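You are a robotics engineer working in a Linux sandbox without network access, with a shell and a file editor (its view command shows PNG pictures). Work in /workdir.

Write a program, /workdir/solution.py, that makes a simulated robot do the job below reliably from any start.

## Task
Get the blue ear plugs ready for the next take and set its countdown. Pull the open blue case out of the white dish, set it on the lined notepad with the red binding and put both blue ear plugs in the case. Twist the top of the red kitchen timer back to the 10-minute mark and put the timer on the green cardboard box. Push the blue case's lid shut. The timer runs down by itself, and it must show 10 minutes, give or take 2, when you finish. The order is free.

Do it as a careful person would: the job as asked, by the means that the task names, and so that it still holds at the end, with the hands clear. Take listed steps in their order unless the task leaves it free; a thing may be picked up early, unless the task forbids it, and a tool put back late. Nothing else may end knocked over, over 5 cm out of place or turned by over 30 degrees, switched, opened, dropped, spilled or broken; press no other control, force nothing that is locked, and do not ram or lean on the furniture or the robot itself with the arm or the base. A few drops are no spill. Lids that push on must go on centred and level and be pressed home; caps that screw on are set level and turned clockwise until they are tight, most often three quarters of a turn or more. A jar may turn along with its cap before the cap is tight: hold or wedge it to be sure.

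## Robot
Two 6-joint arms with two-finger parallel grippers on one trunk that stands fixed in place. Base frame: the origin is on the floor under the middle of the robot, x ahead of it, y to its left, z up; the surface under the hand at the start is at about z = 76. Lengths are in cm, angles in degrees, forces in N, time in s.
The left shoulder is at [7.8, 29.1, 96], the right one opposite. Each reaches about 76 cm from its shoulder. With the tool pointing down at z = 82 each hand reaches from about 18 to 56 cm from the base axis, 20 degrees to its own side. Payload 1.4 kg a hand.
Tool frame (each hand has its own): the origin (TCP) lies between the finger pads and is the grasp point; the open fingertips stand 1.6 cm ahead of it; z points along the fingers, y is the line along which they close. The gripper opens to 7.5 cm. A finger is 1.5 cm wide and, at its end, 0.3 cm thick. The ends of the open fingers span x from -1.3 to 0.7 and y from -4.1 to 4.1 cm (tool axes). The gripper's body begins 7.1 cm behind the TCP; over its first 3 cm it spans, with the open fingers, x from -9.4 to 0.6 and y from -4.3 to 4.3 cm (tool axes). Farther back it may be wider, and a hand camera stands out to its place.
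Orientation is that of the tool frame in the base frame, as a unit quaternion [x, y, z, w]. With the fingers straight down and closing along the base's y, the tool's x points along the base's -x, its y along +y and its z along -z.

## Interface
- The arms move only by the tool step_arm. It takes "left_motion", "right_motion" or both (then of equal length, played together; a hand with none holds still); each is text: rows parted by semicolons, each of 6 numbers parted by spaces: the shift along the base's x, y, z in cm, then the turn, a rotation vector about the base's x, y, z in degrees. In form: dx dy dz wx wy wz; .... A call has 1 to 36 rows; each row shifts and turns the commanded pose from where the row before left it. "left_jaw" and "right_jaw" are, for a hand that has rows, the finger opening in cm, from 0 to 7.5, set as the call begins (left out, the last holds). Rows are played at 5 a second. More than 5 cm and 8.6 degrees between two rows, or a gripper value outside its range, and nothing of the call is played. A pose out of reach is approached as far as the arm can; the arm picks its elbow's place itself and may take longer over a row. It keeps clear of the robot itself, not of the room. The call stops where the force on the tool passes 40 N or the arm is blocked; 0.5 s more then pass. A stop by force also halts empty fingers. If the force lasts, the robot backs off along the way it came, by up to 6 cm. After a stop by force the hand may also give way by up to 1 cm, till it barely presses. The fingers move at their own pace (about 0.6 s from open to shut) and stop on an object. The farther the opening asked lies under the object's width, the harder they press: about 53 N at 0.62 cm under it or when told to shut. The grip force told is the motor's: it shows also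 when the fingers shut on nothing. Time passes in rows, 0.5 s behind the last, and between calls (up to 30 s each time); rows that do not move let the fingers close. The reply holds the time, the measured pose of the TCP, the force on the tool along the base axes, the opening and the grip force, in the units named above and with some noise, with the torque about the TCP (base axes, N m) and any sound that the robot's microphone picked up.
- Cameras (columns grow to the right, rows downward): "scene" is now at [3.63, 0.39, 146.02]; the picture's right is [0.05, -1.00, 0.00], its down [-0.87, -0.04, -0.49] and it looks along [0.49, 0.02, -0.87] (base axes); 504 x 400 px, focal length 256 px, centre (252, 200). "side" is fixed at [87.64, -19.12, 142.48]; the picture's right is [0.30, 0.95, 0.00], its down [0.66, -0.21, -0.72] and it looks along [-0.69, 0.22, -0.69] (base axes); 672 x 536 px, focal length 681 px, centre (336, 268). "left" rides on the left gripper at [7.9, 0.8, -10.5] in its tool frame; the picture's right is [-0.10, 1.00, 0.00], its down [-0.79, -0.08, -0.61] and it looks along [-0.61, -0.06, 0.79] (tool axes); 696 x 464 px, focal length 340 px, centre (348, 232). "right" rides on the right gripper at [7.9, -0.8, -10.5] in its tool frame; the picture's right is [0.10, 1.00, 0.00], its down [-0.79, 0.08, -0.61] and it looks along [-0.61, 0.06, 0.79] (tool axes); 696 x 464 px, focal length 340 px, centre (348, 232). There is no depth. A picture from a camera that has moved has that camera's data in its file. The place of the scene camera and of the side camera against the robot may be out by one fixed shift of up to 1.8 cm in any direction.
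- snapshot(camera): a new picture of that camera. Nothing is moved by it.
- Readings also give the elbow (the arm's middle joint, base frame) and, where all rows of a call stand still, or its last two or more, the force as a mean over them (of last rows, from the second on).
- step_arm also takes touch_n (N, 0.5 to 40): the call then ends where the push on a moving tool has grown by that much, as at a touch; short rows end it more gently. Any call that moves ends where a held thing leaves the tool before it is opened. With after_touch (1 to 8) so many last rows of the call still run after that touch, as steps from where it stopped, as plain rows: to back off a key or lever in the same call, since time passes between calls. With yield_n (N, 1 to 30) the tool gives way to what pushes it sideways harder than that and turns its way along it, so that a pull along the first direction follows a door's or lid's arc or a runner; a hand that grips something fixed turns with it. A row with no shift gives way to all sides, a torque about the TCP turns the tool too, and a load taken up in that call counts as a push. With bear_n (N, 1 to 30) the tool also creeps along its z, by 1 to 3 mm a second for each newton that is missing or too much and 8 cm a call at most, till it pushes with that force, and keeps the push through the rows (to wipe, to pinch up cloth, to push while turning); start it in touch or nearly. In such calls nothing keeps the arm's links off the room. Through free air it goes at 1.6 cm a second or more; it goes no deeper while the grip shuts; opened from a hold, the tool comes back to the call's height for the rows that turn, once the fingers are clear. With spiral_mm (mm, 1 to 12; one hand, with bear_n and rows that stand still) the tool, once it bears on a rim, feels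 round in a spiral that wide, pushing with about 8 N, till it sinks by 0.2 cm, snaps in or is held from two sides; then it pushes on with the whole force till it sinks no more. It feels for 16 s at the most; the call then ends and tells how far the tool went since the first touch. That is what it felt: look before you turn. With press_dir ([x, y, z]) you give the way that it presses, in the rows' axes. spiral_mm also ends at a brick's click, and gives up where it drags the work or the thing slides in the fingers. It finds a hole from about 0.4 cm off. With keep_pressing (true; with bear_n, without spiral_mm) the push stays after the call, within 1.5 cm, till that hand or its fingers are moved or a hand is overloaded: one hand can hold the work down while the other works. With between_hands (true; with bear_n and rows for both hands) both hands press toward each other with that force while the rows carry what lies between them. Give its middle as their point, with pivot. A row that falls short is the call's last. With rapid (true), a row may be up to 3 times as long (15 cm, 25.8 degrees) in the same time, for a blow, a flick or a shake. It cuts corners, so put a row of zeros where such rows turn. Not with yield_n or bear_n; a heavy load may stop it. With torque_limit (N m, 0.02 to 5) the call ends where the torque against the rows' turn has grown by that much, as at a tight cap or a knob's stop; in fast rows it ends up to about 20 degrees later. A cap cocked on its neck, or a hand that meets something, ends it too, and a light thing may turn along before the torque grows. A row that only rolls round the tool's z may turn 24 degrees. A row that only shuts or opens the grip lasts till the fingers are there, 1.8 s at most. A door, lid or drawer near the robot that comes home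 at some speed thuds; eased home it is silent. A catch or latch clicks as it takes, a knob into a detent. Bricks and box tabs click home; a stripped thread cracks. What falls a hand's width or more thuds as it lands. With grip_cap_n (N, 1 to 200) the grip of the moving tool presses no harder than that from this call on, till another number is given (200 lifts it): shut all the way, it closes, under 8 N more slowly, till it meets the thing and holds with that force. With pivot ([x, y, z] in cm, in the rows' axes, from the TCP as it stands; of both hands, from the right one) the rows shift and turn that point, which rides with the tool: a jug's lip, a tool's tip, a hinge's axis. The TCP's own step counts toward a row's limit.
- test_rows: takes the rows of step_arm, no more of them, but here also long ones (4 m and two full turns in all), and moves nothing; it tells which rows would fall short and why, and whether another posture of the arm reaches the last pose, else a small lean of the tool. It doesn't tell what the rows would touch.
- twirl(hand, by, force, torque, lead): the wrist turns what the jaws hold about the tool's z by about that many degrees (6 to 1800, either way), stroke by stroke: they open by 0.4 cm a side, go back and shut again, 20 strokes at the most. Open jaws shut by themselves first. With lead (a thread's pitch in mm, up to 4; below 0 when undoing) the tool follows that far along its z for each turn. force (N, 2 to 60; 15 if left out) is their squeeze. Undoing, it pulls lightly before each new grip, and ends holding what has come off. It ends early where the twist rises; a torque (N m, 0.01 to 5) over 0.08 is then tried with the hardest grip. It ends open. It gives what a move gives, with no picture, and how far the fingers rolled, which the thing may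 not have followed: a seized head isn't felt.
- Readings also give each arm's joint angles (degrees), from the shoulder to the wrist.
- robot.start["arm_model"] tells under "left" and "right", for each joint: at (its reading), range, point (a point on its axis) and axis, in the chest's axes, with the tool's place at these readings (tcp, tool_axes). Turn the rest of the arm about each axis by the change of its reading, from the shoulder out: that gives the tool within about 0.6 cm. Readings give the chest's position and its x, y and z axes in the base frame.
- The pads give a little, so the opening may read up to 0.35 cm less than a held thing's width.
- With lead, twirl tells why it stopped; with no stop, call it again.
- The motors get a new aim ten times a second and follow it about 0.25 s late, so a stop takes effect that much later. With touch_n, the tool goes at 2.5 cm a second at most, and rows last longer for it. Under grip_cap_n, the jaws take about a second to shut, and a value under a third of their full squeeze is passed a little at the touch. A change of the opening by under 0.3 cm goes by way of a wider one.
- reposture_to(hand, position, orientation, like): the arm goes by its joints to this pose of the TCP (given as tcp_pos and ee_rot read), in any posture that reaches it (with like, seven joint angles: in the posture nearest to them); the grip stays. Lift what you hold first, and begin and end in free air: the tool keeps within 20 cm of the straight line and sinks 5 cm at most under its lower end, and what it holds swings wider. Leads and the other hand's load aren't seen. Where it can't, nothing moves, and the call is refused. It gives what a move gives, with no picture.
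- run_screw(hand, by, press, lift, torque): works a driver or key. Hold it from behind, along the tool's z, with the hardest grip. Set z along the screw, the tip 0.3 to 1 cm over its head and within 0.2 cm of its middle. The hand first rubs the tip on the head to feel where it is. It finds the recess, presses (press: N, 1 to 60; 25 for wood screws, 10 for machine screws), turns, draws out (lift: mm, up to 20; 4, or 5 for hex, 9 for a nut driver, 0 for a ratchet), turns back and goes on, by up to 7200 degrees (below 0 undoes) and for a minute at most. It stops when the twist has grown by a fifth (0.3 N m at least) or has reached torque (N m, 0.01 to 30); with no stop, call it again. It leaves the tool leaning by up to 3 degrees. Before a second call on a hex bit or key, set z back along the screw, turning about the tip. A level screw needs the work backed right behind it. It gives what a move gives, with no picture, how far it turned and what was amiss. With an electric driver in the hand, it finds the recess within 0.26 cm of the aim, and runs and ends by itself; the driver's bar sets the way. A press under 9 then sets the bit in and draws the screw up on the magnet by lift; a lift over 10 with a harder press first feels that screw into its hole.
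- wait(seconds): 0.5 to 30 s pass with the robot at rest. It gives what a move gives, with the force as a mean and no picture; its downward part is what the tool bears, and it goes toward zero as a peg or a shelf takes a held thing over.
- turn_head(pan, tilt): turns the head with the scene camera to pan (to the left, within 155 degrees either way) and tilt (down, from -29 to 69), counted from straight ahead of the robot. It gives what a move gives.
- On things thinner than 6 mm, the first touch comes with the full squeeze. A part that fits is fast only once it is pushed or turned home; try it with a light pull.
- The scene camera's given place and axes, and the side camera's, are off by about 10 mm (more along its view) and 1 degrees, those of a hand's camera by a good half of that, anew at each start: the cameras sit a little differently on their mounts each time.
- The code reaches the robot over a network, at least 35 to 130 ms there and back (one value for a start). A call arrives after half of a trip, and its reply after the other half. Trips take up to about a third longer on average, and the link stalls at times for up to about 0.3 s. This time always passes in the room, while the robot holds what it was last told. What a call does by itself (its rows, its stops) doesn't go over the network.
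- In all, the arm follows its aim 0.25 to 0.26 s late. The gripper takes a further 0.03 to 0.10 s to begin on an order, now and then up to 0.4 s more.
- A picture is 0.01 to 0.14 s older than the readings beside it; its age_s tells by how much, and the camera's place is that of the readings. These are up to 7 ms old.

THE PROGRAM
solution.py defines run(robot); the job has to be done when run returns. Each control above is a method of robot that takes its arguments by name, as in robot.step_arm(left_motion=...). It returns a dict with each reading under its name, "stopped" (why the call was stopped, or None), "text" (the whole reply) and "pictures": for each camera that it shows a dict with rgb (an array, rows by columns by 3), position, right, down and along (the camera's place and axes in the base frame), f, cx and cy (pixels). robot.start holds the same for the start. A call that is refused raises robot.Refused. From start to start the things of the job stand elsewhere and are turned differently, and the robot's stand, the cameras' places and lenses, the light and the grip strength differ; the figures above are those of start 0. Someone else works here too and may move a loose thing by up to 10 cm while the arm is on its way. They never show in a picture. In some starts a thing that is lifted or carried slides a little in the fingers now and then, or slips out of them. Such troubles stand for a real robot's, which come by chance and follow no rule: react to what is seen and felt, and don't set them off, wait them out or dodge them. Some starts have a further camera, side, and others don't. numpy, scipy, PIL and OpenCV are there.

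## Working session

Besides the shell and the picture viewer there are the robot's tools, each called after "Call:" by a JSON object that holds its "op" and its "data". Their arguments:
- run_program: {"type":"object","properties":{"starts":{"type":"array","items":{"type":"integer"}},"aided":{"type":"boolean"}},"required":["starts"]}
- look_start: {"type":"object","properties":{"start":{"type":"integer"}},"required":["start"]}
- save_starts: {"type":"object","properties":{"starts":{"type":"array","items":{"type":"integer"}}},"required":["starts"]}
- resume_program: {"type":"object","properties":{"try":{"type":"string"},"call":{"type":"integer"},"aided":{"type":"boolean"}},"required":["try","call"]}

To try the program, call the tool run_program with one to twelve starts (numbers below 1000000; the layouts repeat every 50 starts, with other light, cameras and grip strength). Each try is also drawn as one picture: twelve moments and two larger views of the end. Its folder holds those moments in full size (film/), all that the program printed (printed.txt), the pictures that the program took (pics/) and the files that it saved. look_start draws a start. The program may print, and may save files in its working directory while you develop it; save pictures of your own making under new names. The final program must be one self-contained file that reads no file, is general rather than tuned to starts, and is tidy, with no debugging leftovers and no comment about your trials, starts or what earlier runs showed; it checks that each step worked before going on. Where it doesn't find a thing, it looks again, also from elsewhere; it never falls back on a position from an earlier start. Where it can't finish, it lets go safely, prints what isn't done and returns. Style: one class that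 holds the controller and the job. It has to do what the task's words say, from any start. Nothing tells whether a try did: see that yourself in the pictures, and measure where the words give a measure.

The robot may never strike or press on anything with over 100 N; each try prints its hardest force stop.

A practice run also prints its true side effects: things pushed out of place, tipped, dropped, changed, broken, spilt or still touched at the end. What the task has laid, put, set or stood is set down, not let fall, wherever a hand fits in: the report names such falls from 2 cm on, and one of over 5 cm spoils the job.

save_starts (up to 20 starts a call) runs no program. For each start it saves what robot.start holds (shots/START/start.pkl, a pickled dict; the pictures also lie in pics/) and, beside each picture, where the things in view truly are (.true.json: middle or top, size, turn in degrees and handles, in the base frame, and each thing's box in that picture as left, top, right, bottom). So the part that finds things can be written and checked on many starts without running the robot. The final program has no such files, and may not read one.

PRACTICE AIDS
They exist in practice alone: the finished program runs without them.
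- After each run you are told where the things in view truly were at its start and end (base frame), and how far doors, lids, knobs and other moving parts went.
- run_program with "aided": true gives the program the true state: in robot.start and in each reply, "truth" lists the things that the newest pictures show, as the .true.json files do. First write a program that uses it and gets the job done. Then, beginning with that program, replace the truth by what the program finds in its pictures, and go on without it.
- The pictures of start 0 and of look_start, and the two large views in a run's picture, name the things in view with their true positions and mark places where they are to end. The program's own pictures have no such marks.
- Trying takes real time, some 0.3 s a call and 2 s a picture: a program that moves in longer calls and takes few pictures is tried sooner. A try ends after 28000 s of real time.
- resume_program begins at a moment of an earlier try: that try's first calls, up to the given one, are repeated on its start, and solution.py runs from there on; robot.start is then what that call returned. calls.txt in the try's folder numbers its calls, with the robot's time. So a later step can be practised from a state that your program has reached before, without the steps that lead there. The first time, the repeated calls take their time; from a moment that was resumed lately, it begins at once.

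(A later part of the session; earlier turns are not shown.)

Call:
{"op": "run_program", "data": {"starts": [847,797,47,897,715,732,776,708], "aided": true}}

```text
start 847: the program ran to its end; ended at 191 s after 143 calls; force stops 0; side effects: none; picture: runs/040_start847/film.png
truly, at the start (base frame, cm): ear plug case middle [50.0, 9.0, 77.6], turned -90.0 degrees; test log pad middle [32.8, 5.8, 76.3], turned 176.0 degrees; two-flange ear plug middle [26.1, 18.4, 76.6], turned -28.0 degrees; two-flange ear plug middle [18.3, 10.2, 76.6], turned 33.0 degrees; dial middle [36.0, -15.0, 80.8], turned to 104.2 degrees (shut 0.0, open 355.0); kitchen timer middle [36.0, -15.0, 77.7], turned -90.0 degrees; large ear plug box middle [54.4, -13.3, 77.3], turned -20.0 degrees; ear plug case lid middle [46.7, 9.0, 80.1], turned to 120.0 degrees (shut 0.0, open 170.0); drying dish middle [50.0, 9.0, 77.2], turned -90.0 degrees; table tripod middle [50.1, -42.8, 94.2], turned -90.0 degrees; pocket camera middle [50.0, -45.1, 109.4], turned -112.0 degrees; camera swivel arm middle [50.6, -43.5, 114.3], turned to -0.0 degrees (shut -90.0, open 90.0); camera head middle [50.3, -44.6, 114.6], turned to -0.0 degrees (shut -45.0, open 45.0); mobile phone middle [45.3, -50.5, 108.4], turned -112.0 degrees; camera cable middle [61.4, -38.1, 89.2]; right mouse button middle [64.8, -25.4, 78.5], slid to -0.0 (shut 0.0, open 0.1)
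truly, at the end (base frame, cm): ear plug case middle [34.6, 3.4, 77.5], turned -130.0 degrees; test log pad middle [32.8, 5.8, 76.3], turned 176.0 degrees; two-flange ear plug middle [35.0, 4.0, 77.4], turned -39.0 degrees; two-flange ear plug middle [34.2, 2.9, 77.4], turned -41.0 degrees; dial middle [36.0, -15.0, 80.8], turned to 85.1 degrees (shut 0.0, open 355.0); kitchen timer middle [36.0, -15.0, 77.7], turned -90.0 degrees; large ear plug box middle [54.4, -13.3, 77.3], turned -20.0 degrees; ear plug case lid middle [34.6, 3.4, 78.7], turned to -0.0 degrees (shut 0.0, open 170.0); mobile phone middle [45.3, -50.5, 108.4], turned -112.0 degrees; table tripod middle [50.1, -42.8, 94.2], turned -90.0 degrees; pocket camera middle [50.0, -45.1, 109.4], turned -112.0 degrees; camera head middle [50.3, -44.6, 114.6], turned to -0.0 degrees (shut -45.0, open 45.0); camera swivel arm middle [50.6, -43.5, 114.3], turned to -0.0 degrees (shut -90.0, open 90.0); demonstration ear block middle [46.5, 63.4, 78.1], turned -90.0 degrees; camera cable middle [61.4, -38.1, 89.2]; laptop lid middle [70.3, -49.8, 96.6], turned to 113.5 degrees (shut 0.0, open 135.0)
truly, parts that move: dial turns from 0 (shut) to 355 (open) degrees: 104.2 at the start, 85.1 to 104.2 on the way, 85.1 at the end; ear plug case lid turns from 0 (shut) to 170 (open) degrees: 120 at the start, -0 to 120.1 on the way, -0 at the end; camera swivel arm turns from -90 (shut) to 90 (open) degrees: -0 at the start, -0 to -0 on the way, -0 at the end; camera head turns from -45 (shut) to 45 (open) degrees: -0 at the start, -0 to -0 on the way, -0 at the end; right mouse button slides from 0 (shut) to 1 (open) mm: -0 at the start, -0 to -0 on the way, -0 at the end; laptop lid turns from 0 (shut) to 135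 (open) degrees: 113.5 at the start, 113.5 to 113.5 on the way, 113.5 at the end; ear plug case lid turns from 0 (shut) to 170 (open) degrees: 120 at the start, 120 to 120 on the way, 120 at the end; ear plug case lid turns from 0 (shut) to 170 (open) degrees: 26 at the start, 26 to 26 on the way, 26 at the end
Not done: the timer is not set; the timer is not on the box

start 797: the program ran to its end; ended at 155 s after 126 calls; force stops 0; side effects: none; picture: runs/040_start797/film.png
truly, at the start (base frame, cm): ear plug case middle [50.0, 9.0, 77.6], turned -90.0 degrees; test log pad middle [32.8, 5.8, 76.3], turned 176.0 degrees; two-flange ear plug middle [26.1, 18.4, 76.6], turned -28.0 degrees; two-flange ear plug middle [18.3, 10.2, 76.6], turned 33.0 degrees; dial middle [36.0, -15.0, 80.8], turned to 104.1 degrees (shut 0.0, open 355.0); kitchen timer middle [36.0, -15.0, 77.7], turned -90.0 degrees; large ear plug box middle [54.4, -13.3, 77.3], turned -20.0 degrees; ear plug case lid middle [46.7, 9.0, 80.1], turned to 120.0 degrees (shut 0.0, open 170.0); drying dish middle [50.0, 9.0, 77.2], turned -90.0 degrees; table tripod middle [50.1, -42.8, 94.2], turned -90.0 degrees; pocket camera middle [50.0, -45.1, 109.4], turned -112.0 degrees; camera swivel arm middle [50.6, -43.5, 114.3], turned to -0.0 degrees (shut -90.0, open 90.0); small camera plug middle [52.7, -46.2, 105.9], turned -112.0 degrees; camera head middle [50.3, -44.6, 114.6], turned to -0.0 degrees (shut -45.0, open 45.0); camera cable middle [61.4, -38.1, 89.2]; mobile phone middle [45.3, -50.5, 108.4], turned -112.0 degrees
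truly, at the end (base frame, cm): ear plug case middle [35.0, 3.9, 77.5], turned -131.0 degrees; test log pad middle [32.8, 5.8, 76.3], turned 176.0 degrees; two-flange ear plug middle [35.2, 4.3, 77.4], turned -44.0 degrees; two-flange ear plug middle [34.5, 3.4, 77.4], turned -38.0 degrees; dial middle [36.0, -15.0, 80.8], turned to 88.7 degrees (shut 0.0, open 355.0); kitchen timer middle [36.0, -15.0, 77.7], turned -90.0 degrees; large ear plug box middle [54.4, -13.3, 77.3], turned -20.0 degrees; ear plug case lid middle [35.0, 3.8, 78.7], turned to -0.0 degrees (shut 0.0, open 170.0); mobile phone middle [45.3, -50.5, 108.4], turned -112.0 degrees; table tripod middle [50.1, -42.8, 94.2], turned -90.0 degrees; pocket camera middle [50.0, -45.1, 109.4], turned -112.0 degrees; small camera plug middle [52.7, -46.2, 105.9], turned -112.0 degrees; camera head middle [50.3, -44.6, 114.6], turned to -0.0 degrees (shut -45.0, open 45.0); camera swivel arm middle [50.6, -43.5, 114.3], turned to -0.0 degrees (shut -90.0, open 90.0); demonstration ear block middle [46.5, 63.4, 78.1], turned -90.0 degrees; camera cable middle [61.4, -38.1, 89.2]
truly, parts that move: dial turns from 0 (shut) to 355 (open) degrees: 104.1 at the start, 88.7 to 104.1 on the way, 88.7 at the end; ear plug case lid turns from 0 (shut) to 170 (open) degrees: 120 at the start, -0 to 120.1 on the way, -0 at the end; camera swivel arm turns from -90 (shut) to 90 (open) degrees: -0 at the start, -0 to -0 on the way, -0 at the end; camera head turns from -45 (shut) to 45 (open) degrees: -0 at the start, -0 to -0 on the way, -0 at the end; right mouse button slides from 0 (shut) to 1 (open) mm: -0 at the start, -0 to -0 on the way, -0 at the end; ear plug case lid turns from 0 (shut) to 170 (open) degrees: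 120 at the start, 120 to 120 on the way, 120 at the end; ear plug case lid turns from 0 (shut) to 170 (open) degrees: 26 at the start, 26 to 26 on the way, 26 at the end; ear plug case lid turns from 0 (shut) to 170 (open) degrees: 120 at the start, 120 to 120 on the way, 120 at the end
Not done: the timer is not set; the timer is not on the box

start 47: the program ran to its end; ended at 184 s after 146 calls; force stops 0; side effects: none; picture: runs/040_start47/film.png
truly, at the start (base frame, cm): ear plug case middle [50.0, 9.0, 77.6], turned -90.0 degrees; test log pad middle [32.8, 5.8, 76.3], turned 176.0 degrees; two-flange ear plug middle [26.1, 18.4, 76.6], turned -28.0 degrees; two-flange ear plug middle [18.3, 10.2, 76.6], turned 33.0 degrees; dial middle [36.0, -15.0, 80.8], turned to 104.2 degrees (shut 0.0, open 355.0); kitchen timer middle [36.0, -15.0, 77.7], turned -90.0 degrees; large ear plug box middle [54.4, -13.3, 77.3], turned -20.0 degrees; ear plug case lid middle [46.7, 9.0, 80.1], turned to 120.0 degrees (shut 0.0, open 170.0); drying dish middle [50.0, 9.0, 77.2], turned -90.0 degrees; table tripod middle [50.1, -42.8, 94.2], turned -90.0 degrees
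truly, at the end (base frame, cm): ear plug case middle [34.9, 3.4, 77.5], turned -137.0 degrees; test log pad middle [32.8, 5.8, 76.3], turned 176.0 degrees; two-flange ear plug middle [35.4, 3.3, 77.4], turned -60.0 degrees; two-flange ear plug middle [34.2, 2.9, 77.4], turned -58.0 degrees; dial middle [36.0, -15.0, 80.8], turned to 85.8 degrees (shut 0.0, open 355.0); kitchen timer middle [36.0, -15.0, 77.7], turned -90.0 degrees; large ear plug box middle [54.4, -13.3, 77.3], turned -20.0 degrees; ear plug case lid middle [35.0, 3.3, 78.7], turned to -0.0 degrees (shut 0.0, open 170.0); mobile phone middle [45.3, -50.5, 108.4], turned -112.0 degrees; table tripod middle [50.1, -42.8, 94.2], turned -90.0 degrees; pocket camera middle [50.0, -45.1, 109.4], turned -112.0 degrees; camera head middle [50.3, -44.6, 114.6], turned to -0.0 degrees (shut -45.0, open 45.0); camera swivel arm middle [50.6, -43.5, 114.3], turned to -0.0 degrees (shut -90.0, open 90.0); demonstration ear block middle [46.5, 63.4, 78.1], turned -90.0 degrees; camera cable middle [61.4, -38.1, 89.2]; laptop lid middle [70.3, -49.8, 96.6], turned to 113.5 degrees (shut 0.0, open 135.0)
truly, parts that move: dial turns from 0 (shut) to 355 (open) degrees: 104.2 at the start, 85.8 to 104.2 on the way, 85.8 at the end; ear plug case lid turns from 0 (shut) to 170 (open) degrees: 120 at the start, -0 to 120.2 on the way, -0 at the end; camera swivel arm turns from -90 (shut) to 90 (open) degrees: -0 at the start, -0 to -0 on the way, -0 at the end; camera head turns from -45 (shut) to 45 (open) degrees: -0 at the start, -0 to -0 on the way, -0 at the end; right mouse button slides from 0 (shut) to 1 (open) mm: -0 at the start, -0 to -0 on the way, -0 at the end; mouse wheel turns from 0 (shut) to 360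 (open) degrees: -0 at the start, -0 to -0 on the way, -0 at the end; laptop lid turns from 0 (shut) to 135 (open) degrees: 113.5 at the start, 113.5 to 113.5 on the way, 113.5 at the end; ear plug case lid turns from 0 (shut) to 170 (open) degrees: 120 at the start, 120 to 120 on the way, 120 at the end
Not done: the timer is not set; the timer is not on the box

start 897: the program ran to its end; ended at 161 s after 126 calls; force stops 0; side effects: none; picture: runs/040_start897/film.png
truly, at the start (base frame, cm): ear plug case middle [50.0, 9.0, 77.6], turned -90.0 degrees; test log pad middle [32.8, 5.8, 76.3], turned 176.0 degrees; two-flange ear plug middle [26.1, 18.4, 76.6], turned -28.0 degrees; two-flange ear plug middle [18.3, 10.2, 76.6], turned 33.0 degrees; dial middle [36.0, -15.0, 80.8], turned to 104.2 degrees (shut 0.0, open 355.0); kitchen timer middle [36.0, -15.0, 77.7], turned -90.0 degrees; large ear plug box middle [54.4, -13.3, 77.3], turned -20.0 degrees; ear plug case lid middle [46.7, 9.0, 80.1], turned to 120.0 degrees (shut 0.0, open 170.0); drying dish middle [50.0, 9.0, 77.2], turned -90.0 degrees; table tripod middle [50.1, -42.8, 94.2], turned -90.0 degrees; pocket camera middle [50.0, -45.1, 109.4], turned -112.0 degrees; right mouse button middle [64.8, -25.4, 78.5], slid to -0.0 (shut 0.0, open 0.1); camera cable middle [61.4, -38.1, 89.2]; camera swivel arm middle [50.6, -43.5, 114.3], turned to -0.0 degrees (shut -90.0, open 90.0); mouse wheel middle [65.5, -26.6, 78.4], turned to -0.0 degrees (shut 0.0, open 360.0); camera head middle [50.3, -44.6, 114.6], turned to -0.0 degrees (shut -45.0, open 45.0)
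truly, at the end (base frame, cm): ear plug case middle [34.5, 3.6, 77.5], turned -127.0 degrees; test log pad middle [32.8, 5.8, 76.3], turned 176.0 degrees; two-flange ear plug middle [34.7, 3.9, 77.4], turned -36.0 degrees; two-flange ear plug middle [33.9, 3.1, 77.4], turned -45.0 degrees; dial middle [36.0, -15.0, 80.8], turned to 88.1 degrees (shut 0.0, open 355.0); kitchen timer middle [36.0, -15.0, 77.7], turned -90.0 degrees; large ear plug box middle [54.4, -13.3, 77.3], turned -20.0 degrees; ear plug case lid middle [34.5, 3.6, 78.7], turned to -0.0 degrees (shut 0.0, open 170.0); mobile phone middle [45.3, -50.5, 108.4], turned -112.0 degrees; table tripod middle [50.1, -42.8, 94.2], turned -90.0 degrees; pocket camera middle [50.0, -45.1, 109.4], turned -112.0 degrees; camera head middle [50.3, -44.6, 114.6], turned to -0.0 degrees (shut -45.0, open 45.0); camera swivel arm middle [50.6, -43.5, 114.3], turned to -0.0 degrees (shut -90.0, open 90.0); demonstration ear block middle [46.5, 63.4, 78.1], turned -90.0 degrees; camera cable middle [61.4, -38.1, 89.2]; laptop lid middle [70.3, -49.8, 96.6], turned to 113.5 degrees (shut 0.0, open 135.0)
truly, parts that move: dial turns from 0 (shut) to 355 (open) degrees: 104.2 at the start, 88.1 to 104.2 on the way, 88.1 at the end; ear plug case lid turns from 0 (shut) to 170 (open) degrees: 120 at the start, -0 to 120.4 on the way, -0 at the end; right mouse button slides from 0 (shut) to 1 (open) mm: -0 at the start, -0 to -0 on the way, -0 at the end; camera swivel arm turns from -90 (shut) to 90 (open) degrees: -0 at the start, -0 to -0 on the way, -0 at the end; mouse wheel turns from 0 (shut) to 360 (open) degrees: -0 at the start, -0 to -0 on the way, -0 at the end; camera head turns from -45 (shut) to 45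 (open) degrees: -0 at the start, -0 to -0 on the way, -0 at the end; laptop lid turns from 0 (shut) to 135 (open) degrees: 113.5 at the start, 113.5 to 113.5 on the way, 113.5 at the end; ear plug case lid turns from 0 (shut) to 170 (open) degrees: 120 at the start, 120 to 120 on the way, 120 at the end
Not done: the timer is not set; the timer is not on the box

start 715: the program ran to its end; ended at 158 s after 131 calls; force stops 0; side effects: none; picture: runs/040_start715/film.png
truly, at the start (base frame, cm): ear plug case middle [50.0, 9.0, 77.6], turned -90.0 degrees; test log pad middle [35.1, 14.3, 76.3], turned 165.0 degrees; two-flange ear plug middle [29.1, -2.0, 76.6], turned 12.0 degrees; two-flange ear plug middle [20.3, -9.7, 76.6], turned 106.0 degrees; dial middle [36.0, -15.0, 80.8], turned to 104.1 degrees (shut 0.0, open 355.0); kitchen timer middle [36.0, -15.0, 77.7], turned -90.0 degrees; large ear plug box middle [59.8, -10.5, 77.3], turned -1.0 degrees; ear plug case lid middle [46.7, 9.0, 80.1], turned to 120.0 degrees (shut 0.0, open 170.0); demonstration ear block middle [46.5, 63.4, 78.1], turned -90.0 degrees; table tripod middle [50.1, -42.8, 94.2], turned -90.0 degrees; drying dish middle [50.0, 9.0, 77.2], turned -90.0 degrees; camera cable middle [61.4, -38.1, 89.2]; right mouse button middle [64.8, -25.4, 78.5], slid to -0.0 (shut 0.0, open 0.1); laptop power plug middle [66.3, -31.8, 83.8], turned -154.0 degrees; left mouse button middle [66.6, -27.6, 78.5], slid to -0.0 (shut 0.0, open 0.1)
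truly, at the end (base frame, cm): ear plug case middle [35.5, 14.1, 77.5], turned -118.0 degrees; test log pad middle [35.1, 14.3, 76.3], turned 165.0 degrees; two-flange ear plug middle [35.9, 14.7, 77.4], turned -24.0 degrees; two-flange ear plug middle [35.2, 13.6, 77.4], turned 151.0 degrees; dial middle [36.0, -15.0, 80.8], turned to 88.3 degrees (shut 0.0, open 355.0); kitchen timer middle [36.0, -15.0, 77.7], turned -90.0 degrees; large ear plug box middle [59.8, -10.5, 77.3], turned -1.0 degrees; ear plug case lid middle [35.6, 14.0, 78.7], turned to -0.0 degrees (shut 0.0, open 170.0); mobile phone middle [45.3, -50.5, 108.4], turned -112.0 degrees; table tripod middle [50.1, -42.8, 94.2], turned -90.0 degrees; pocket camera middle [50.0, -45.1, 109.4], turned -112.0 degrees; camera head middle [50.3, -44.6, 114.6], turned to -0.0 degrees (shut -45.0, open 45.0); camera swivel arm middle [50.6, -43.5, 114.3], turned to -0.0 degrees (shut -90.0, open 90.0); demonstration ear block middle [46.5, 63.4, 78.1], turned -90.0 degrees; camera cable middle [61.4, -38.1, 89.2]; laptop lid middle [70.3, -49.8, 96.6], turned to 113.5 degrees (shut 0.0, open 135.0)
truly, parts that move: dial turns from 0 (shut) to 355 (open) degrees: 104.1 at the start, 88.3 to 104.1 on the way, 88.3 at the end; ear plug case lid turns from 0 (shut) to 170 (open) degrees: 120 at the start, -0 to 120.2 on the way, -0 at the end; right mouse button slides from 0 (shut) to 1 (open) mm: -0 at the start, -0 to -0 on the way, -0 at the end; left mouse button slides from 0 (shut) to 1 (open) mm: -0 at the start, -0 to -0 on the way, -0 at the end; laptop power button slides from 0 (shut) to 1 (open) mm: -0 at the start, -0 to -0 on the way, -0 at the end; mouse wheel turns from 0 (shut) to 360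 (open) degrees: -0 at the start, -0 to -0 on the way, -0 at the end; laptop lid turns from 0 (shut) to 135 (open) degrees: 113.5 at the start, 113.5 to 113.5 on the way, 113.5 at the end; camera head turns from -45 (shut) to 45 (open) degrees: -0 at the start, -0 to -0 on the way, -0 at the end
Not done: the timer is not set; the timer is not on the box

start 732: the program ran to its end; ended at 168 s after 125 calls; force stops 0; side effects: none; picture: runs/040_start732/film.png
truly, at the start (base frame, cm): ear plug case middle [50.0, 9.0, 77.6], turned -90.0 degrees; test log pad middle [31.6, 5.0, 76.3], turned -65.0 degrees; two-flange ear plug middle [20.5, 3.6, 76.6], turned 106.0 degrees; two-flange ear plug middle [25.1, -13.2, 76.6], turned -82.0 degrees; dial middle [36.0, -15.0, 80.8], turned to 104.0 degrees (shut 0.0, open 355.0); kitchen timer middle [36.0, -15.0, 77.7], turned -90.0 degrees; large ear plug box middle [51.2, -4.3, 77.3], turned 126.0 degrees; ear plug case lid middle [46.7, 9.0, 80.1], turned to 120.0 degrees (shut 0.0, open 170.0); table tripod middle [50.1, -42.8, 94.2], turned -90.0 degrees; demonstration ear block middle [46.5, 63.4, 78.1], turned -90.0 degrees; drying dish middle [50.0, 9.0, 77.2], turned -90.0 degrees; pocket camera middle [50.0, -45.1, 109.4], turned -112.0 degrees; mobile phone middle [45.3, -50.5, 108.4], turned -112.0 degrees; camera cable middle [61.4, -38.1, 89.2]; right mouse button middle [64.8, -25.4, 78.5], slid to -0.0 (shut 0.0, open 0.1); mouse wheel middle [65.5, -26.6, 78.4], turned to -0.0 degrees (shut 0.0, open 360.0)
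truly, at the end (base frame, cm): ear plug case middle [35.6, 4.0, 77.5], turned -131.0 degrees; test log pad middle [31.6, 5.0, 76.3], turned -65.0 degrees; two-flange ear plug middle [35.3, 3.5, 77.4], turned 137.0 degrees; two-flange ear plug middle [36.0, 4.4, 77.4], turned 142.0 degrees; dial middle [36.0, -15.0, 80.8], turned to 87.3 degrees (shut 0.0, open 355.0); kitchen timer middle [36.0, -15.0, 77.7], turned -90.0 degrees; large ear plug box middle [51.2, -4.3, 77.3], turned 126.0 degrees; ear plug case lid middle [35.7, 4.0, 78.7], turned to -0.0 degrees (shut 0.0, open 170.0); mobile phone middle [45.3, -50.5, 108.4], turned -112.0 degrees; table tripod middle [50.1, -42.8, 94.2], turned -90.0 degrees; pocket camera middle [50.0, -45.1, 109.4], turned -112.0 degrees; camera head middle [50.3, -44.6, 114.6], turned to -0.0 degrees (shut -45.0, open 45.0); camera swivel arm middle [50.6, -43.5, 114.3], turned to -0.0 degrees (shut -90.0, open 90.0); demonstration ear block middle [46.5, 63.4, 78.1], turned -90.0 degrees; camera cable middle [61.4, -38.1, 89.2]; laptop lid middle [70.3, -49.8, 96.6], turned to 113.5 degrees (shut 0.0, open 135.0)
truly, parts that move: dial turns from 0 (shut) to 355 (open) degrees: 104 at the start, 87.3 to 104 on the way, 87.3 at the end; ear plug case lid turns from 0 (shut) to 170 (open) degrees: 120 at the start, -0 to 120.1 on the way, -0 at the end; right mouse button slides from 0 (shut) to 1 (open) mm: -0 at the start, -0 to -0 on the way, -0 at the end; mouse wheel turns from 0 (shut) to 360 (open) degrees: -0 at the start, -0 to -0 on the way, -0 at the end; left mouse button slides from 0 (shut) to 1 (open) mm: -0 at the start, -0 to -0 on the way, -0 at the end; laptop lid turns from 0 (shut) to 135 (open) degrees: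 113.5 at the start, 113.5 to 113.5 on the way, 113.5 at the end; camera head turns from -45 (shut) to 45 (open) degrees: -0 at the start, -0 to -0 on the way, -0 at the end; camera swivel arm turns from -90 (shut) to 90 (open) degrees: -0 at the start, -0 to -0 on the way, -0 at the end
Setback: there is no way to draw a plug out
Not done: the timer is not seen to stand; the timer is not set; the timer is not on the box

start 776: the program ran to its end; ended at 164 s after 139 calls; force stops 0; side effects: none; picture: runs/040_start776/film.png
truly, at the start (base frame, cm): ear plug case middle [50.0, 14.0, 77.6], turned -90.0 degrees; test log pad middle [24.3, 16.8, 76.3], turned -99.0 degrees; two-flange ear plug middle [22.4, 6.5, 76.6], turned 81.0 degrees; two-flange ear plug middle [25.5, -2.0, 76.6], turned -28.0 degrees; dial middle [36.0, -10.0, 80.8], turned to 104.2 degrees (shut 0.0, open 355.0); kitchen timer middle [36.0, -10.0, 77.7], turned -90.0 degrees; large ear plug box middle [57.1, -6.2, 77.3], turned -74.0 degrees; ear plug case lid middle [46.7, 14.0, 80.1], turned to 120.0 degrees (shut 0.0, open 170.0); drying dish middle [50.0, 14.0, 77.2], turned -90.0 degrees; table tripod middle [50.1, -37.8, 94.2], turned -90.0 degrees
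truly, at the end (base frame, cm): ear plug case middle [28.5, 18.9, 77.5], turned -132.0 degrees; test log pad middle [24.3, 16.8, 76.3], turned -99.0 degrees; two-flange ear plug middle [27.9, 18.5, 77.4], turned -48.0 degrees; two-flange ear plug middle [28.7, 19.3, 77.4], turned -41.0 degrees; dial middle [36.0, -10.0, 80.8], turned to 87.8 degrees (shut 0.0, open 355.0); kitchen timer middle [36.0, -10.0, 77.7], turned -90.0 degrees; large ear plug box middle [57.1, -6.2, 77.3], turned -74.0 degrees; ear plug case lid middle [28.6, 18.8, 78.7], turned to -0.0 degrees (shut 0.0, open 170.0); mobile phone middle [45.3, -45.5, 108.4], turned -112.0 degrees; table tripod middle [50.1, -37.8, 94.2], turned -90.0 degrees; pocket camera middle [50.0, -40.1, 109.4], turned -112.0 degrees; camera head middle [50.3, -39.6, 114.6], turned to -0.0 degrees (shut -45.0, open 45.0); camera swivel arm middle [50.6, -38.5, 114.3], turned to -0.0 degrees (shut -90.0, open 90.0); demonstration ear block middle [46.5, 68.4, 78.1], turned -90.0 degrees; camera cable middle [61.4, -33.1, 89.2]; laptop lid middle [70.4, -44.8, 96.6], turned to 113.5 degrees (shut 0.0, open 135.0)
truly, parts that move: dial turns from 0 (shut) to 355 (open) degrees: 104.2 at the start, 87.8 to 104.2 on the way, 87.8 at the end; ear plug case lid turns from 0 (shut) to 170 (open) degrees: 120 at the start, -0 to 120.1 on the way, -0 at the end; right mouse button slides from 0 (shut) to 1 (open) mm: -0 at the start, -0 to -0 on the way, -0 at the end; mouse wheel turns from 0 (shut) to 360 (open) degrees: -0 at the start, -0 to -0 on the way, -0 at the end; left mouse button slides from 0 (shut) to 1 (open) mm: -0 at the start, -0 to -0 on the way, -0 at the end; laptop lid turns from 0 (shut) to 135 (open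) degrees: 113.5 at the start, 113.5 to 113.5 on the way, 113.5 at the end; camera head turns from -45 (shut) to 45 (open) degrees: -0 at the start, -0 to -0 on the way, -0 at the end; camera swivel arm turns from -90 (shut) to 90 (open) degrees: -0 at the start, -0 to -0 on the way, -0 at the end
Not done: the timer is not set; the timer is not on the box

start 708: the program ran to its end; ended at 197 s after 151 calls; force stops 0; side effects: none; picture: runs/040_start708/film.png
truly, at the start (base frame, cm): ear plug case middle [50.0, 9.0, 77.6], turned -90.0 degrees; test log pad middle [34.4, 9.6, 76.3], turned 165.0 degrees; two-flange ear plug middle [23.8, 12.5, 76.6], turned -159.0 degrees; two-flange ear plug middle [20.7, -11.5, 76.6], turned -138.0 degrees; dial middle [36.0, -15.0, 80.8], turned to 104.2 degrees (shut 0.0, open 355.0); kitchen timer middle [36.0, -15.0, 77.7], turned -90.0 degrees; large ear plug box middle [53.8, -14.1, 77.3], turned 151.0 degrees; ear plug case lid middle [46.7, 9.0, 80.1], turned to 120.0 degrees (shut 0.0, open 170.0); drying dish middle [50.0, 9.0, 77.2], turned -90.0 degrees; table tripod middle [50.1, -42.7, 94.2], turned -90.0 degrees; pocket camera middle [50.0, -45.1, 109.4], turned -112.0 degrees; camera swivel arm middle [50.6, -43.5, 114.3], turned to -0.0 degrees (shut -90.0, open 90.0); camera cable middle [61.4, -38.1, 89.2]; camera head middle [50.3, -44.5, 114.6], turned to -0.0 degrees (shut -45.0, open 45.0); laptop power plug middle [66.3, -31.8, 83.8], turned -154.0 degrees; mobile phone middle [45.3, -50.4, 108.4], turned -112.0 degrees
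truly, at the end (base frame, cm): ear plug case middle [37.1, 12.3, 77.5], turned -121.0 degrees; test log pad middle [34.4, 9.6, 76.3], turned 165.0 degrees; two-flange ear plug middle [37.6, 12.6, 77.4], turned 124.0 degrees; two-flange ear plug middle [36.7, 11.8, 77.4], turned 131.0 degrees; dial middle [36.0, -15.0, 80.8], turned to 84.5 degrees (shut 0.0, open 355.0); kitchen timer middle [36.0, -15.0, 77.7], turned -90.0 degrees; large ear plug box middle [53.8, -14.1, 77.3], turned 151.0 degrees; ear plug case lid middle [37.1, 12.2, 78.7], turned to -0.0 degrees (shut 0.0, open 170.0); mobile phone middle [45.3, -50.4, 108.4], turned -112.0 degrees; table tripod middle [50.1, -42.7, 94.2], turned -90.0 degrees; pocket camera middle [50.0, -45.1, 109.4], turned -112.0 degrees; camera head middle [50.3, -44.5, 114.6], turned to -0.0 degrees (shut -45.0, open 45.0); camera swivel arm middle [50.6, -43.5, 114.3], turned to -0.0 degrees (shut -90.0, open 90.0); demonstration ear block middle [46.5, 63.4, 78.1], turned -90.0 degrees; camera cable middle [61.4, -38.1, 89.2]; laptop lid middle [70.4, -49.8, 96.6], turned to 113.5 degrees (shut 0.0, open 135.0)
truly, parts that move: dial turns from 0 (shut) to 355 (open) degrees: 104.2 at the start, 84.5 to 104.2 on the way, 84.5 at the end; ear plug case lid turns from 0 (shut) to 170 (open) degrees: 120 at the start, -0 to 120.1 on the way, -0 at the end; camera swivel arm turns from -90 (shut) to 90 (open) degrees: -0 at the start, -0 to -0 on the way, -0 at the end; camera head turns from -45 (shut) to 45 (open) degrees: -0 at the start, -0 to -0 on the way, -0 at the end; right mouse button slides from 0 (shut) to 1 (open) mm: -0 at the start, -0 to -0 on the way, -0 at the end; laptop lid turns from 0 (shut) to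 135 (open) degrees: 113.5 at the start, 113.5 to 113.5 on the way, 113.5 at the end; ear plug case lid turns from 0 (shut) to 170 (open) degrees: 120 at the start, 120 to 120 on the way, 120 at the end; ear plug case lid turns from 0 (shut) to 170 (open) degrees: 26 at the start, 26 to 26 on the way, 26 at the end
Not done: the timer is not set; the timer is not on the box
```

```bash
cd /workdir && for s in 847 797 47 897 715 732 776 708; do echo "== $s"; grep -B1 -A32 "draw a plug out" runs/040_start$s/out.txt | grep -E "  plug \[|draw a plug|take a plug|gap [0-2]\.[0-9]+ [3-9]\.|PRINT" | cut -c1-130 | head -9; grep -c "STEP pack_plug" runs/040_start$s/out.txt; done; grep -A75 "draw a plug out" runs/040_start847/out.txt | cut -c1-140
```

```text
== 847
      plug [18.18  9.91 75.99 35.01 -5.08]
   choose draw a plug out ('right', 0, -14, 0, 3.5, 35) 27
#66 t=80.5 r [18.42  9.89 78.19] y0 l-13 e [ 0.14 -0.04  0.27] F [1.8, 1.5, 0.5] gap 0.88 3.6  
#67 t=82.2 r [20.46 11.48 78.17] y0 l-15 e [-0.61 -0.28  0.7 ] F [-6.9, -9.4, 2.1] gap 0.88 3.5  
#68 t=83.0 r [20.28 11.53 78.25] y0 l-15 e [-0.1   0.05  0.34] F [2.6, 3.8, 1.3] gap 0.88 3.4  
      plug [19.43 11.28 75.95  2.85 -4.82]
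   choose draw a plug out ('right', 0, -8, 0, 3.5, 35) 22
#80 t=102.6 r [19.42 11.21 77.92] y-0 l-8 e [ 0.03 -0.1   0.3 ] F [-0.9, -1.7, 0.3] gap 0.88 5.6  
#81 t=104.0 r [22.13 13.21 77.86] y-0 l-8 e [-0.2   0.08  0.59] F [-7.0, -9.1, 0.9] gap 0.88 5.1  
4
== 797
      plug [17.94  9.84 76.   34.89 -4.88]
   choose draw a plug out ('left', 0, -8, 0, 5, 35) 32
#67 t=76.4 l [21.99 12.78 77.94] y-0 l-8 e [-0.07 -0.02  0.07] F [-0.8, -0.1, 0.6] gap 0.89 7.6  
#68 t=77.1 l [22.02 12.74 77.94] y-0 l-8 e [ 0.05  0.   -0.03] F [0.9, -1.2, -0.6] gap 0.89 7.5  
      plug [21.87 12.5  75.92  1.82 -6.34]
   choose take a plug to the case ('right', 0, -16, 0) 21
      plug [22.11 12.64 75.91  0.87 -7.18]
      plug [22.19 12.63 75.86  0.86 -7.87]
3
== 47
      plug [18.15 10.01 76.   35.43 -5.06]
   choose draw a plug out ('right', 0, -8, 0.4, 5, 35) 33
#70 t=84.8 r [18.77  9.91 78.01] y0 l-8 e [ 0.19 -0.11  0.15] F [-0.3, 1.0, 0.7] gap 0.55 6.8  
#71 t=86.6 r [22.08 12.93 77.98] y-0 l-8 e [-0.14  0.14  0.48] F [-4.3, -5.6, 1.0] gap 0.55 6.4  
#72 t=87.4 r [22.11 13.15 78.1 ] y-0 l-8 e [0.13 0.13 0.26] F [1.4, 3.4, 1.8] gap 0.55 5.9  
      plug [20.99 12.63 75.9   5.32 -2.88]
3
== 897
      plug [18.3   9.84 75.99 34.48 -4.24]
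   choose draw a plug out ('right', 0, -8, 0, 5, 35) 20
#62 t=73.7 r [18.43  9.85 77.96] y-0 l-8 e [ 0.04 -0.01  0.07] F [-0.7, -0.4, 1.0] gap 0.57 8.5  
#63 t=75.5 r [22.33 12.64 78.  ] y0 l-8 e [-0.1   0.13  0.41] F [-3.9, -6.3, 0.7] gap 0.57 8.6  
#64 t=76.3 r [22.3  12.8  78.03] y0 l-8 e [-0.    0.17  0.07] F [1.7, 1.9, 1.1] gap 0.57 9.1  
      plug [ 21.28  12.45  75.94 347.31  -8.42]
   choose take a plug to the case ('right', 0, -8, -7) 33
3
== 715
      plug [ 20.29  -9.49  75.99 106.8   -5.06]
   choose draw a plug out ('left', 0, -14, 0, 5, 35) 25
#66 t=80.3 l [20.47 -9.5  77.99] y-0 l-14 e [-0.02  0.09  0.07] F [0.3, 1.2, -0.4] gap 2.52 6.2  
#67 t=82.1 l [24.43 -6.77 78.  ] y0 l-14 e [-0.09 -0.28  0.26] F [0.9, -1.5, -0.2] gap 2.52 6.5  
#68 t=82.9 l [24.4  -6.88 78.07] y0 l-14 e [-0.01 -0.05  0.11] F [-0.6, 0.4, 0.1] gap 2.52 6.4  
      plug [ 24.03  -7.02  75.96 104.69  -5.74]
   choose take a plug to the case ('left', 180, 0, 0) 0
      plug [ 23.98  -7.02  75.94 104.55  -5.17]
      plug [ 23.99  -7.04  75.9  103.94  -6.03]
3
== 732
      plug [ 20.84   3.23  75.93 106.45  -5.57]
   choose draw a plug out None None
PRINT Setback: there is no way to draw a plug out
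      plug [ 20.85   3.18  75.93 105.23  -5.4 ]
   choose take a plug to the case ('left', 180, 0, -7) 16
      plug [ 20.8    3.11  75.92 105.56  -5.89]
      plug [ 20.79   3.08  75.92 105.92  -5.24]
#71 t=95.0 l [21.    3.48 80.32] y-74 l-0 e [-0.09  0.32 -0.41] F [1.9, -3.2, -3.2] gap 0.76 9.8  
3
== 776
2
== 708
      plug [ 20.04 -11.54  76.   222.63  -4.51]
   choose draw a plug out ('left', 10, -14, 0, 5, 35) 15
#73 t=95.9 l [ 20.23 -11.54  77.96] y10 l-13 e [0.04 0.13 0.  ] F [-1.3, 2.9, 0.2] gap 0.96 4.5  
#74 t=97.7 l [24.22 -8.71 78.03] y10 l-14 e [ 0.04 -0.24  0.33] F [-3.1, 4.2, 1.9] gap 0.96 3.4  
#75 t=98.5 l [24.11 -8.73 78.02] y10 l-14 e [-0.02 -0.01  0.02] F [-0.9, 2.1, -0.1] gap 0.96 3.4  
      plug [ 23.68  -8.63  75.96 199.87  -4.88]
3
   choose draw a plug out ('right', 0, -14, 0, 3.5, 35) 27
   choose get there (0, 0) 0
#56 t=64.1 l [26.52 19.74 99.67] y-10 l16 e [-0.02 -0.09 -0.31] F [-0.3, -1.2, -2.6] gap 7.46 0.1  
#57 t=66.1 l [ 26.32  47.64 101.79] y-29 l7 e [ 0.18 -0.17 -0.03] F [-2.2, -3.0, -3.7] gap 7.46 0.1  
#58 t=68.1 r [ 26.53 -19.86 100.13] y13 l14 e [0.03 0.23 0.14] F [-0.2, 0.0, -1.0] gap 7.5 0.1  
   choose get there (0, 0) 0
#59 t=71.6 r [19.8  9.8 82.4] y0 l-14 e [ 0.15 -0.12  0.36] F [-4.5, -8.1, 0.7] gap 4.0 0.0  
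#60 t=73.0 r [18.63  9.88 79.88] y0 l-14 e [0.37 0.13 0.55] F [-0.1, -0.3, 2.0] gap 4.0 0.0  
      settle [ 0.11 -0.03  0.01]
#61 t=74.3 r [18.32  9.89 78.15] y0 l-13 e [0.34 0.17 0.83] F [-0.8, -4.0, 4.3] gap 4.0 0.4  
      settle [ 0.05 -0.02  0.28]
#62 t=75.1 r [18.36  9.92 78.16] y0 l-13 e [0.24 0.12 0.81] F [0.0, -2.5, 2.7] gap 4.0 0.1  
      settle [0.09 0.01 0.29]
#63 t=75.9 r [18.35  9.94 78.15] y0 l-13 e [0.31 0.22 0.92] F [-0.1, -2.5, 4.1] gap 4.0 0.1  
      settle [0.08 0.04 0.28]
#64 t=76.7 r [18.36  9.93 78.15] y0 l-13 e [0.32 0.23 0.96] F [1.4, 0.0, 3.8] gap 4.0 0.0  
      settle [0.09 0.03 0.28]
#65 t=77.5 r [18.38  9.88 78.18] y0 l-13 e [ 0.1  -0.05  0.26] F [0.6, -0.9, 2.4] gap 4.0 0.1  
#66 t=80.5 r [18.42  9.89 78.19] y0 l-13 e [ 0.14 -0.04  0.27] F [1.8, 1.5, 0.5] gap 0.88 3.6  
#67 t=82.2 r [20.46 11.48 78.17] y0 l-15 e [-0.61 -0.28  0.7 ] F [-6.9, -9.4, 2.1] gap 0.88 3.5  
#68 t=83.0 r [20.28 11.53 78.25] y0 l-15 e [-0.1   0.05  0.34] F [2.6, 3.8, 1.3] gap 0.88 3.4  
#69 t=84.0 r [20.26 11.25 78.28] y1 l-15 e [-0.12 -0.23  0.35] F [0.2, -0.2, 0.8] gap 3.98 0.0  
#70 t=85.4 r [20.75 11.36 82.82] y1 l-16 e [-0.31 -0.11 -0.8 ] F [-1.4, -0.3, -1.7] gap 3.98 0.0  
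STEP pack_plug
   choose take a close look ('right', 0, 0, 13) 35
   choose get there (0, 4) 4
#71 t=88.2 r [19.32 10.72 90.2 ] y72 l-0 e [-0.12 -0.08  0.25] F [-3.9, -10.9, -1.9] gap 7.47 0.1  
   #72 look right cas(3) plugs [array([19.4, 11.3])] 0.3s
      plug [19.43 11.28 75.95  2.85 -4.82]
   choose draw a plug out ('right', 0, -8, 0, 3.5, 35) 22
   choose get there (0, -4) 5
#73 t=94.0 r [20.76 11.22 81.96] y-0 l-8 e [ 0.18 -0.22  0.3 ] F [0.0, -0.8, 1.4] gap 3.98 0.0  
#74 t=95.5 r [19.55 11.12 79.46] y0 l-8 e [0.23 0.04 0.53] F [0.1, -0.8, 1.6] gap 3.98 0.0  
      settle [-0.05 -0.16 -0.31]
#75 t=96.5 r [19.45 11.25 77.89] y-0 l-8 e [0.26 0.15 0.89] F [0.4, -1.3, 3.6] gap 3.98 0.2  
      settle [-0.01 -0.02  0.11]
#76 t=97.3 r [19.46 11.26 77.9 ] y0 l-8 e [0.12 0.03 0.73] F [0.6, -0.9, 1.8] gap 3.98 0.7  
      settle [ 0.   -0.02  0.13]
#77 t=98.2 r [19.47 11.26 77.89] y-0 l-8 e [0.16 0.06 0.69] F [-1.2, -2.2, 2.5] gap 3.99 0.3  
      settle [ 0.01 -0.02  0.12]
#78 t=99.0 r [19.47 11.26 77.89] y-0 l-8 e [0.16 0.05 0.77] F [-0.5, -3.7, 2.7] gap 3.99 0.3  
      settle [ 0.01 -0.02  0.12]
#79 t=99.8 r [19.48 11.27 77.94] y0 l-8 e [ 0.09 -0.04  0.33] F [1.5, 2.0, 1.1] gap 3.98 0.3  
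#80 t=102.6 r [19.42 11.21 77.92] y-0 l-8 e [ 0.03 -0.1   0.3 ] F [-0.9, -1.7, 0.3] gap 0.88 5.6  
#81 t=104.0 r [22.13 13.21 77.86] y-0 l-8 e [-0.2   0.08  0.59] F [-7.0, -9.1, 0.9] gap 0.88 5.1  
#82 t=104.8 r [22.05 13.37 77.93] y0 l-8 e [-0.    0.11  0.38] F [2.0, 2.8, 0.0] gap 0.88 4.9  
#83 t=105.8 r [21.96 13.58 78.08] y-0 l-9 e [-0.08  0.31  0.54] F [-1.4, -2.2, 0.8] gap 3.99 0.0  
#84 t=107.2 r [22.16 13.62 82.8 ] y-0 l-9 e [-0.28 -0.12 -0.61] F [1.9, 3.1, -1.7] gap 3.99 0.1  
STEP pack_plug
   choose take a close look ('left', 0, 0, 13) 37
   choose get there (0, 0) 0
#85 t=110.9 r [ 26.4  -20.11 100.13] y13 l14 e [-0.22 -0.02 -0.18] F [0.7, 1.7, -1.1] gap 3.99 0.0  
#86 t=112.9 r [ 26.18 -48.04 102.77] y32 l5 e [ 0.04 -0.1  -0.01] F [-1.2, 2.1, -2.8] gap 3.99 0.1  
#87 t=114.9 l [26.75 19.63 99.57] y-10 l15 e [ 0.22 -0.08 -0.08] F [4.2, -0.5, 2.8] gap 7.46 0.1  
   choose get there (0, 0) 0
#88 t=117.6 l [20.91 12.38 90.48] y-50 l0 e [ 0.28 -0.03  0.23] F [-0.7, 3.3, 0.6] gap 7.46 0.1  
   #89 look left dis(0) not(-4) plugs [array([22.1, 13.4])] 0.3s
      plug [22.13 13.38 75.94 -0.61 -7.49]
   choose take a plug to the case ('right', 0, -8, 0) 14
   berth (0, -8, 0)
   choose get there (0, 0) 0
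#90 t=121.0 l [26.42 19.74 99.61] y-10 l16 e [-0.09 -0.08 -0.38] F [0.1, -0.8, -1.2] gap 7.46 0.1  
#91 t=123.0 l [ 26.08  47.72 101.9 ] y-29 l7 e [-0.06 -0.09  0.09] F [-2.6, -3.6, -3.7] gap 7.46 0.0  
#92 t=125.0 r [ 26.47 -19.97 100.01] y13 l14 e [-0.    0.12 -0.02] F [3.5, -0.1, 2.0] gap 3.99 0.0  
   choose get there (0, 0) 0
#93 t=128.8 r [22.34 13.59 81.92] y-1 l-8 e [0.13 0.16 0.34] F [-4.2, -9.7, -0.4] gap 2.59 0.0  
   #94 look right not(-14) plugs [array([22.2, 13.5])] 0.3s
      plug [22.17 13.5  76.01 -1.02 -8.66]
#95 t=130.4 r [22.38 13.53 79.55] y-1 l-8 e [0.39 0.11 0.63] F [-0.2, 0.4, 2.1] gap 2.59 0.0  
      settle [ 0.04  0.03 -0.28]
   #96 look right not(-18) plugs [array([22.2, 13.5])] 0.2s
      plug [ 22.18  13.5   76.02  -0.97 -10.15]
#97 t=131.8 r [22.24 13.49 77.72] y-1 l-8 e [0.38 0.13 0.74] F [2.3, 2.4, 2.1] gap 2.59 0.2  
      settle [ 0.03 -0.01 -0.12]
#98 t=132.6 r [22.22 13.37 77.78] y-1 l-8 e [ 0.11 -0.23  0.05] F [-1.5, -3.3, 0.3] gap 2.59 0.1  
      settle [ 0.01 -0.13 -0.07]
      TRUE plugs [34.8, 4.0, 77.4] -40.0 19  | plugs [22.3, 13.7, 76.5] -1.0 19 
#100 t=133.5 r [22.31 13.41 77.75] y-1 l-8 e [ 0.19 -0.03  0.18] F [0.7, 1.7, 1.1] gap 2.59 0.0  
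#101 t=135.5 r [22.23 13.4  77.76] y-1 l-8 e [ 0.11 -0.04  0.19] F [2.1, 1.9, 0.0] gap 0.48 45.2  
#102 t=136.7 r [22.12 13.27 79.78] y-1 l-8 e [-0.15 -0.39 -0.91] F [4.5, 7.0, -2.4] gap 0.72 13.3  
      middle [-0.1   0.    1.17]
   choose get there (1, -8) 11
#103 t=140.3 r [34.09  2.91 84.1 ] y-42 l-8 e [-0.11 -0.05  0.41] F [-5.0, -2.5, 0.1] gap 0.74 12.3  
   #104 look right tim(2) dis(2) cas(14) not(-8) plugs [] 0.4s
#105 t=142.2 r [33.92  3.07 80.95] y-42 l-8 e [-0.01  0.21  0.72] F [0.7, -0.1, 1.4] gap 0.74 11.9  
      settle [-0.14  0.08 -0.05]
   #106 look right dis(-0) cas(4) not(-5) plugs [] 0.4s
#107 t=143.6 r [33.85  2.97 80.16] y-42 l-8 e [-0.11  0.03  0.42] F [0.2, 1.6, 0.5] gap 0.74 12.1  
      settle [-0.16 -0.04 -0.25]
#108 t=144.4 r [33.92  3.11 80.38] y-42 l-8 e [-0.3  -0.06 -0.25] F [-0.9, 0.9, -1.0] gap 0.74 11.9  
      settle [-0.09  0.1  -0.03]
#109 t=145.5 r [33.97  3.11 79.63] y-42 l-8 e [0.05 0.27 0.63] F [0.3, 1.1, 1.3] gap 0.74 11.8  
      settle [-0.04  0.1  -0.08]
      RELEASE side -0.5 est [-0.1  -0.46  1.72] true [-0.09 -0.35  1.7 ] yaw 1 tilt 20
      TRUE plugs [34.8, 4.0, 77.4] -40.0 19  | plugs [34.3, 3.4, 78.4] -41.0 20  | case [34.6, 3.6, 77.5] -131.0 0 
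#111 t=146.4 r [33.93  3.07 79.65] y-42 l-8 e [-0.1  -0.11  0.11] F [-0.9, -0.7, -1.1] gap 0.74 11.8  
#112 t=147.7 r [34.04  3.24 79.77] y-42 l-8 e [0.01 0.06 0.24] F [0.1, 0.3, 0.3] gap 1.34 0.1  
      TRUE plugs [34.9, 4.1, 77.4] -40.0 19  | plugs [34.1, 3.0, 77.4] -41.0 19  | case [34.5, 3.5, 77.5] -131.0 0 
#113 t=149.1 r [34.31  3.04 84.68] y-42 l-8 e [-0.27 -0.08 -0.61] F [2.9, 2.9, -1.6] gap 1.34 0.0  
   choose look into the case ('right', 0, 0) 3
   choose get there (0, 0) 0
#114 t=150.2 r [36.31  1.27 85.63] y-42 l-0 e [-0.34 -0.06 -0.61] F [-3.5, -1.4, -1.5] gap 5.34 0.1  
   #115 look right box(1) tim(0) dis(1) cas(23) not(3) plugs [] 0.5s
      INSIDE [np.float64(0.68), np.float64(0.64)] [array([ -0.15,   0.75,   0.  , 180.  ]), array([  0.  ,  -0.65,   0.  , 180.  ])]
      TRUE plugs [34.9, 4.1, 77.4] -40.0 19  | plugs [34.1, 3.0, 77.4] -41.0 19  | case [34.5, 3.5, 77.5] -131.0 0 
```

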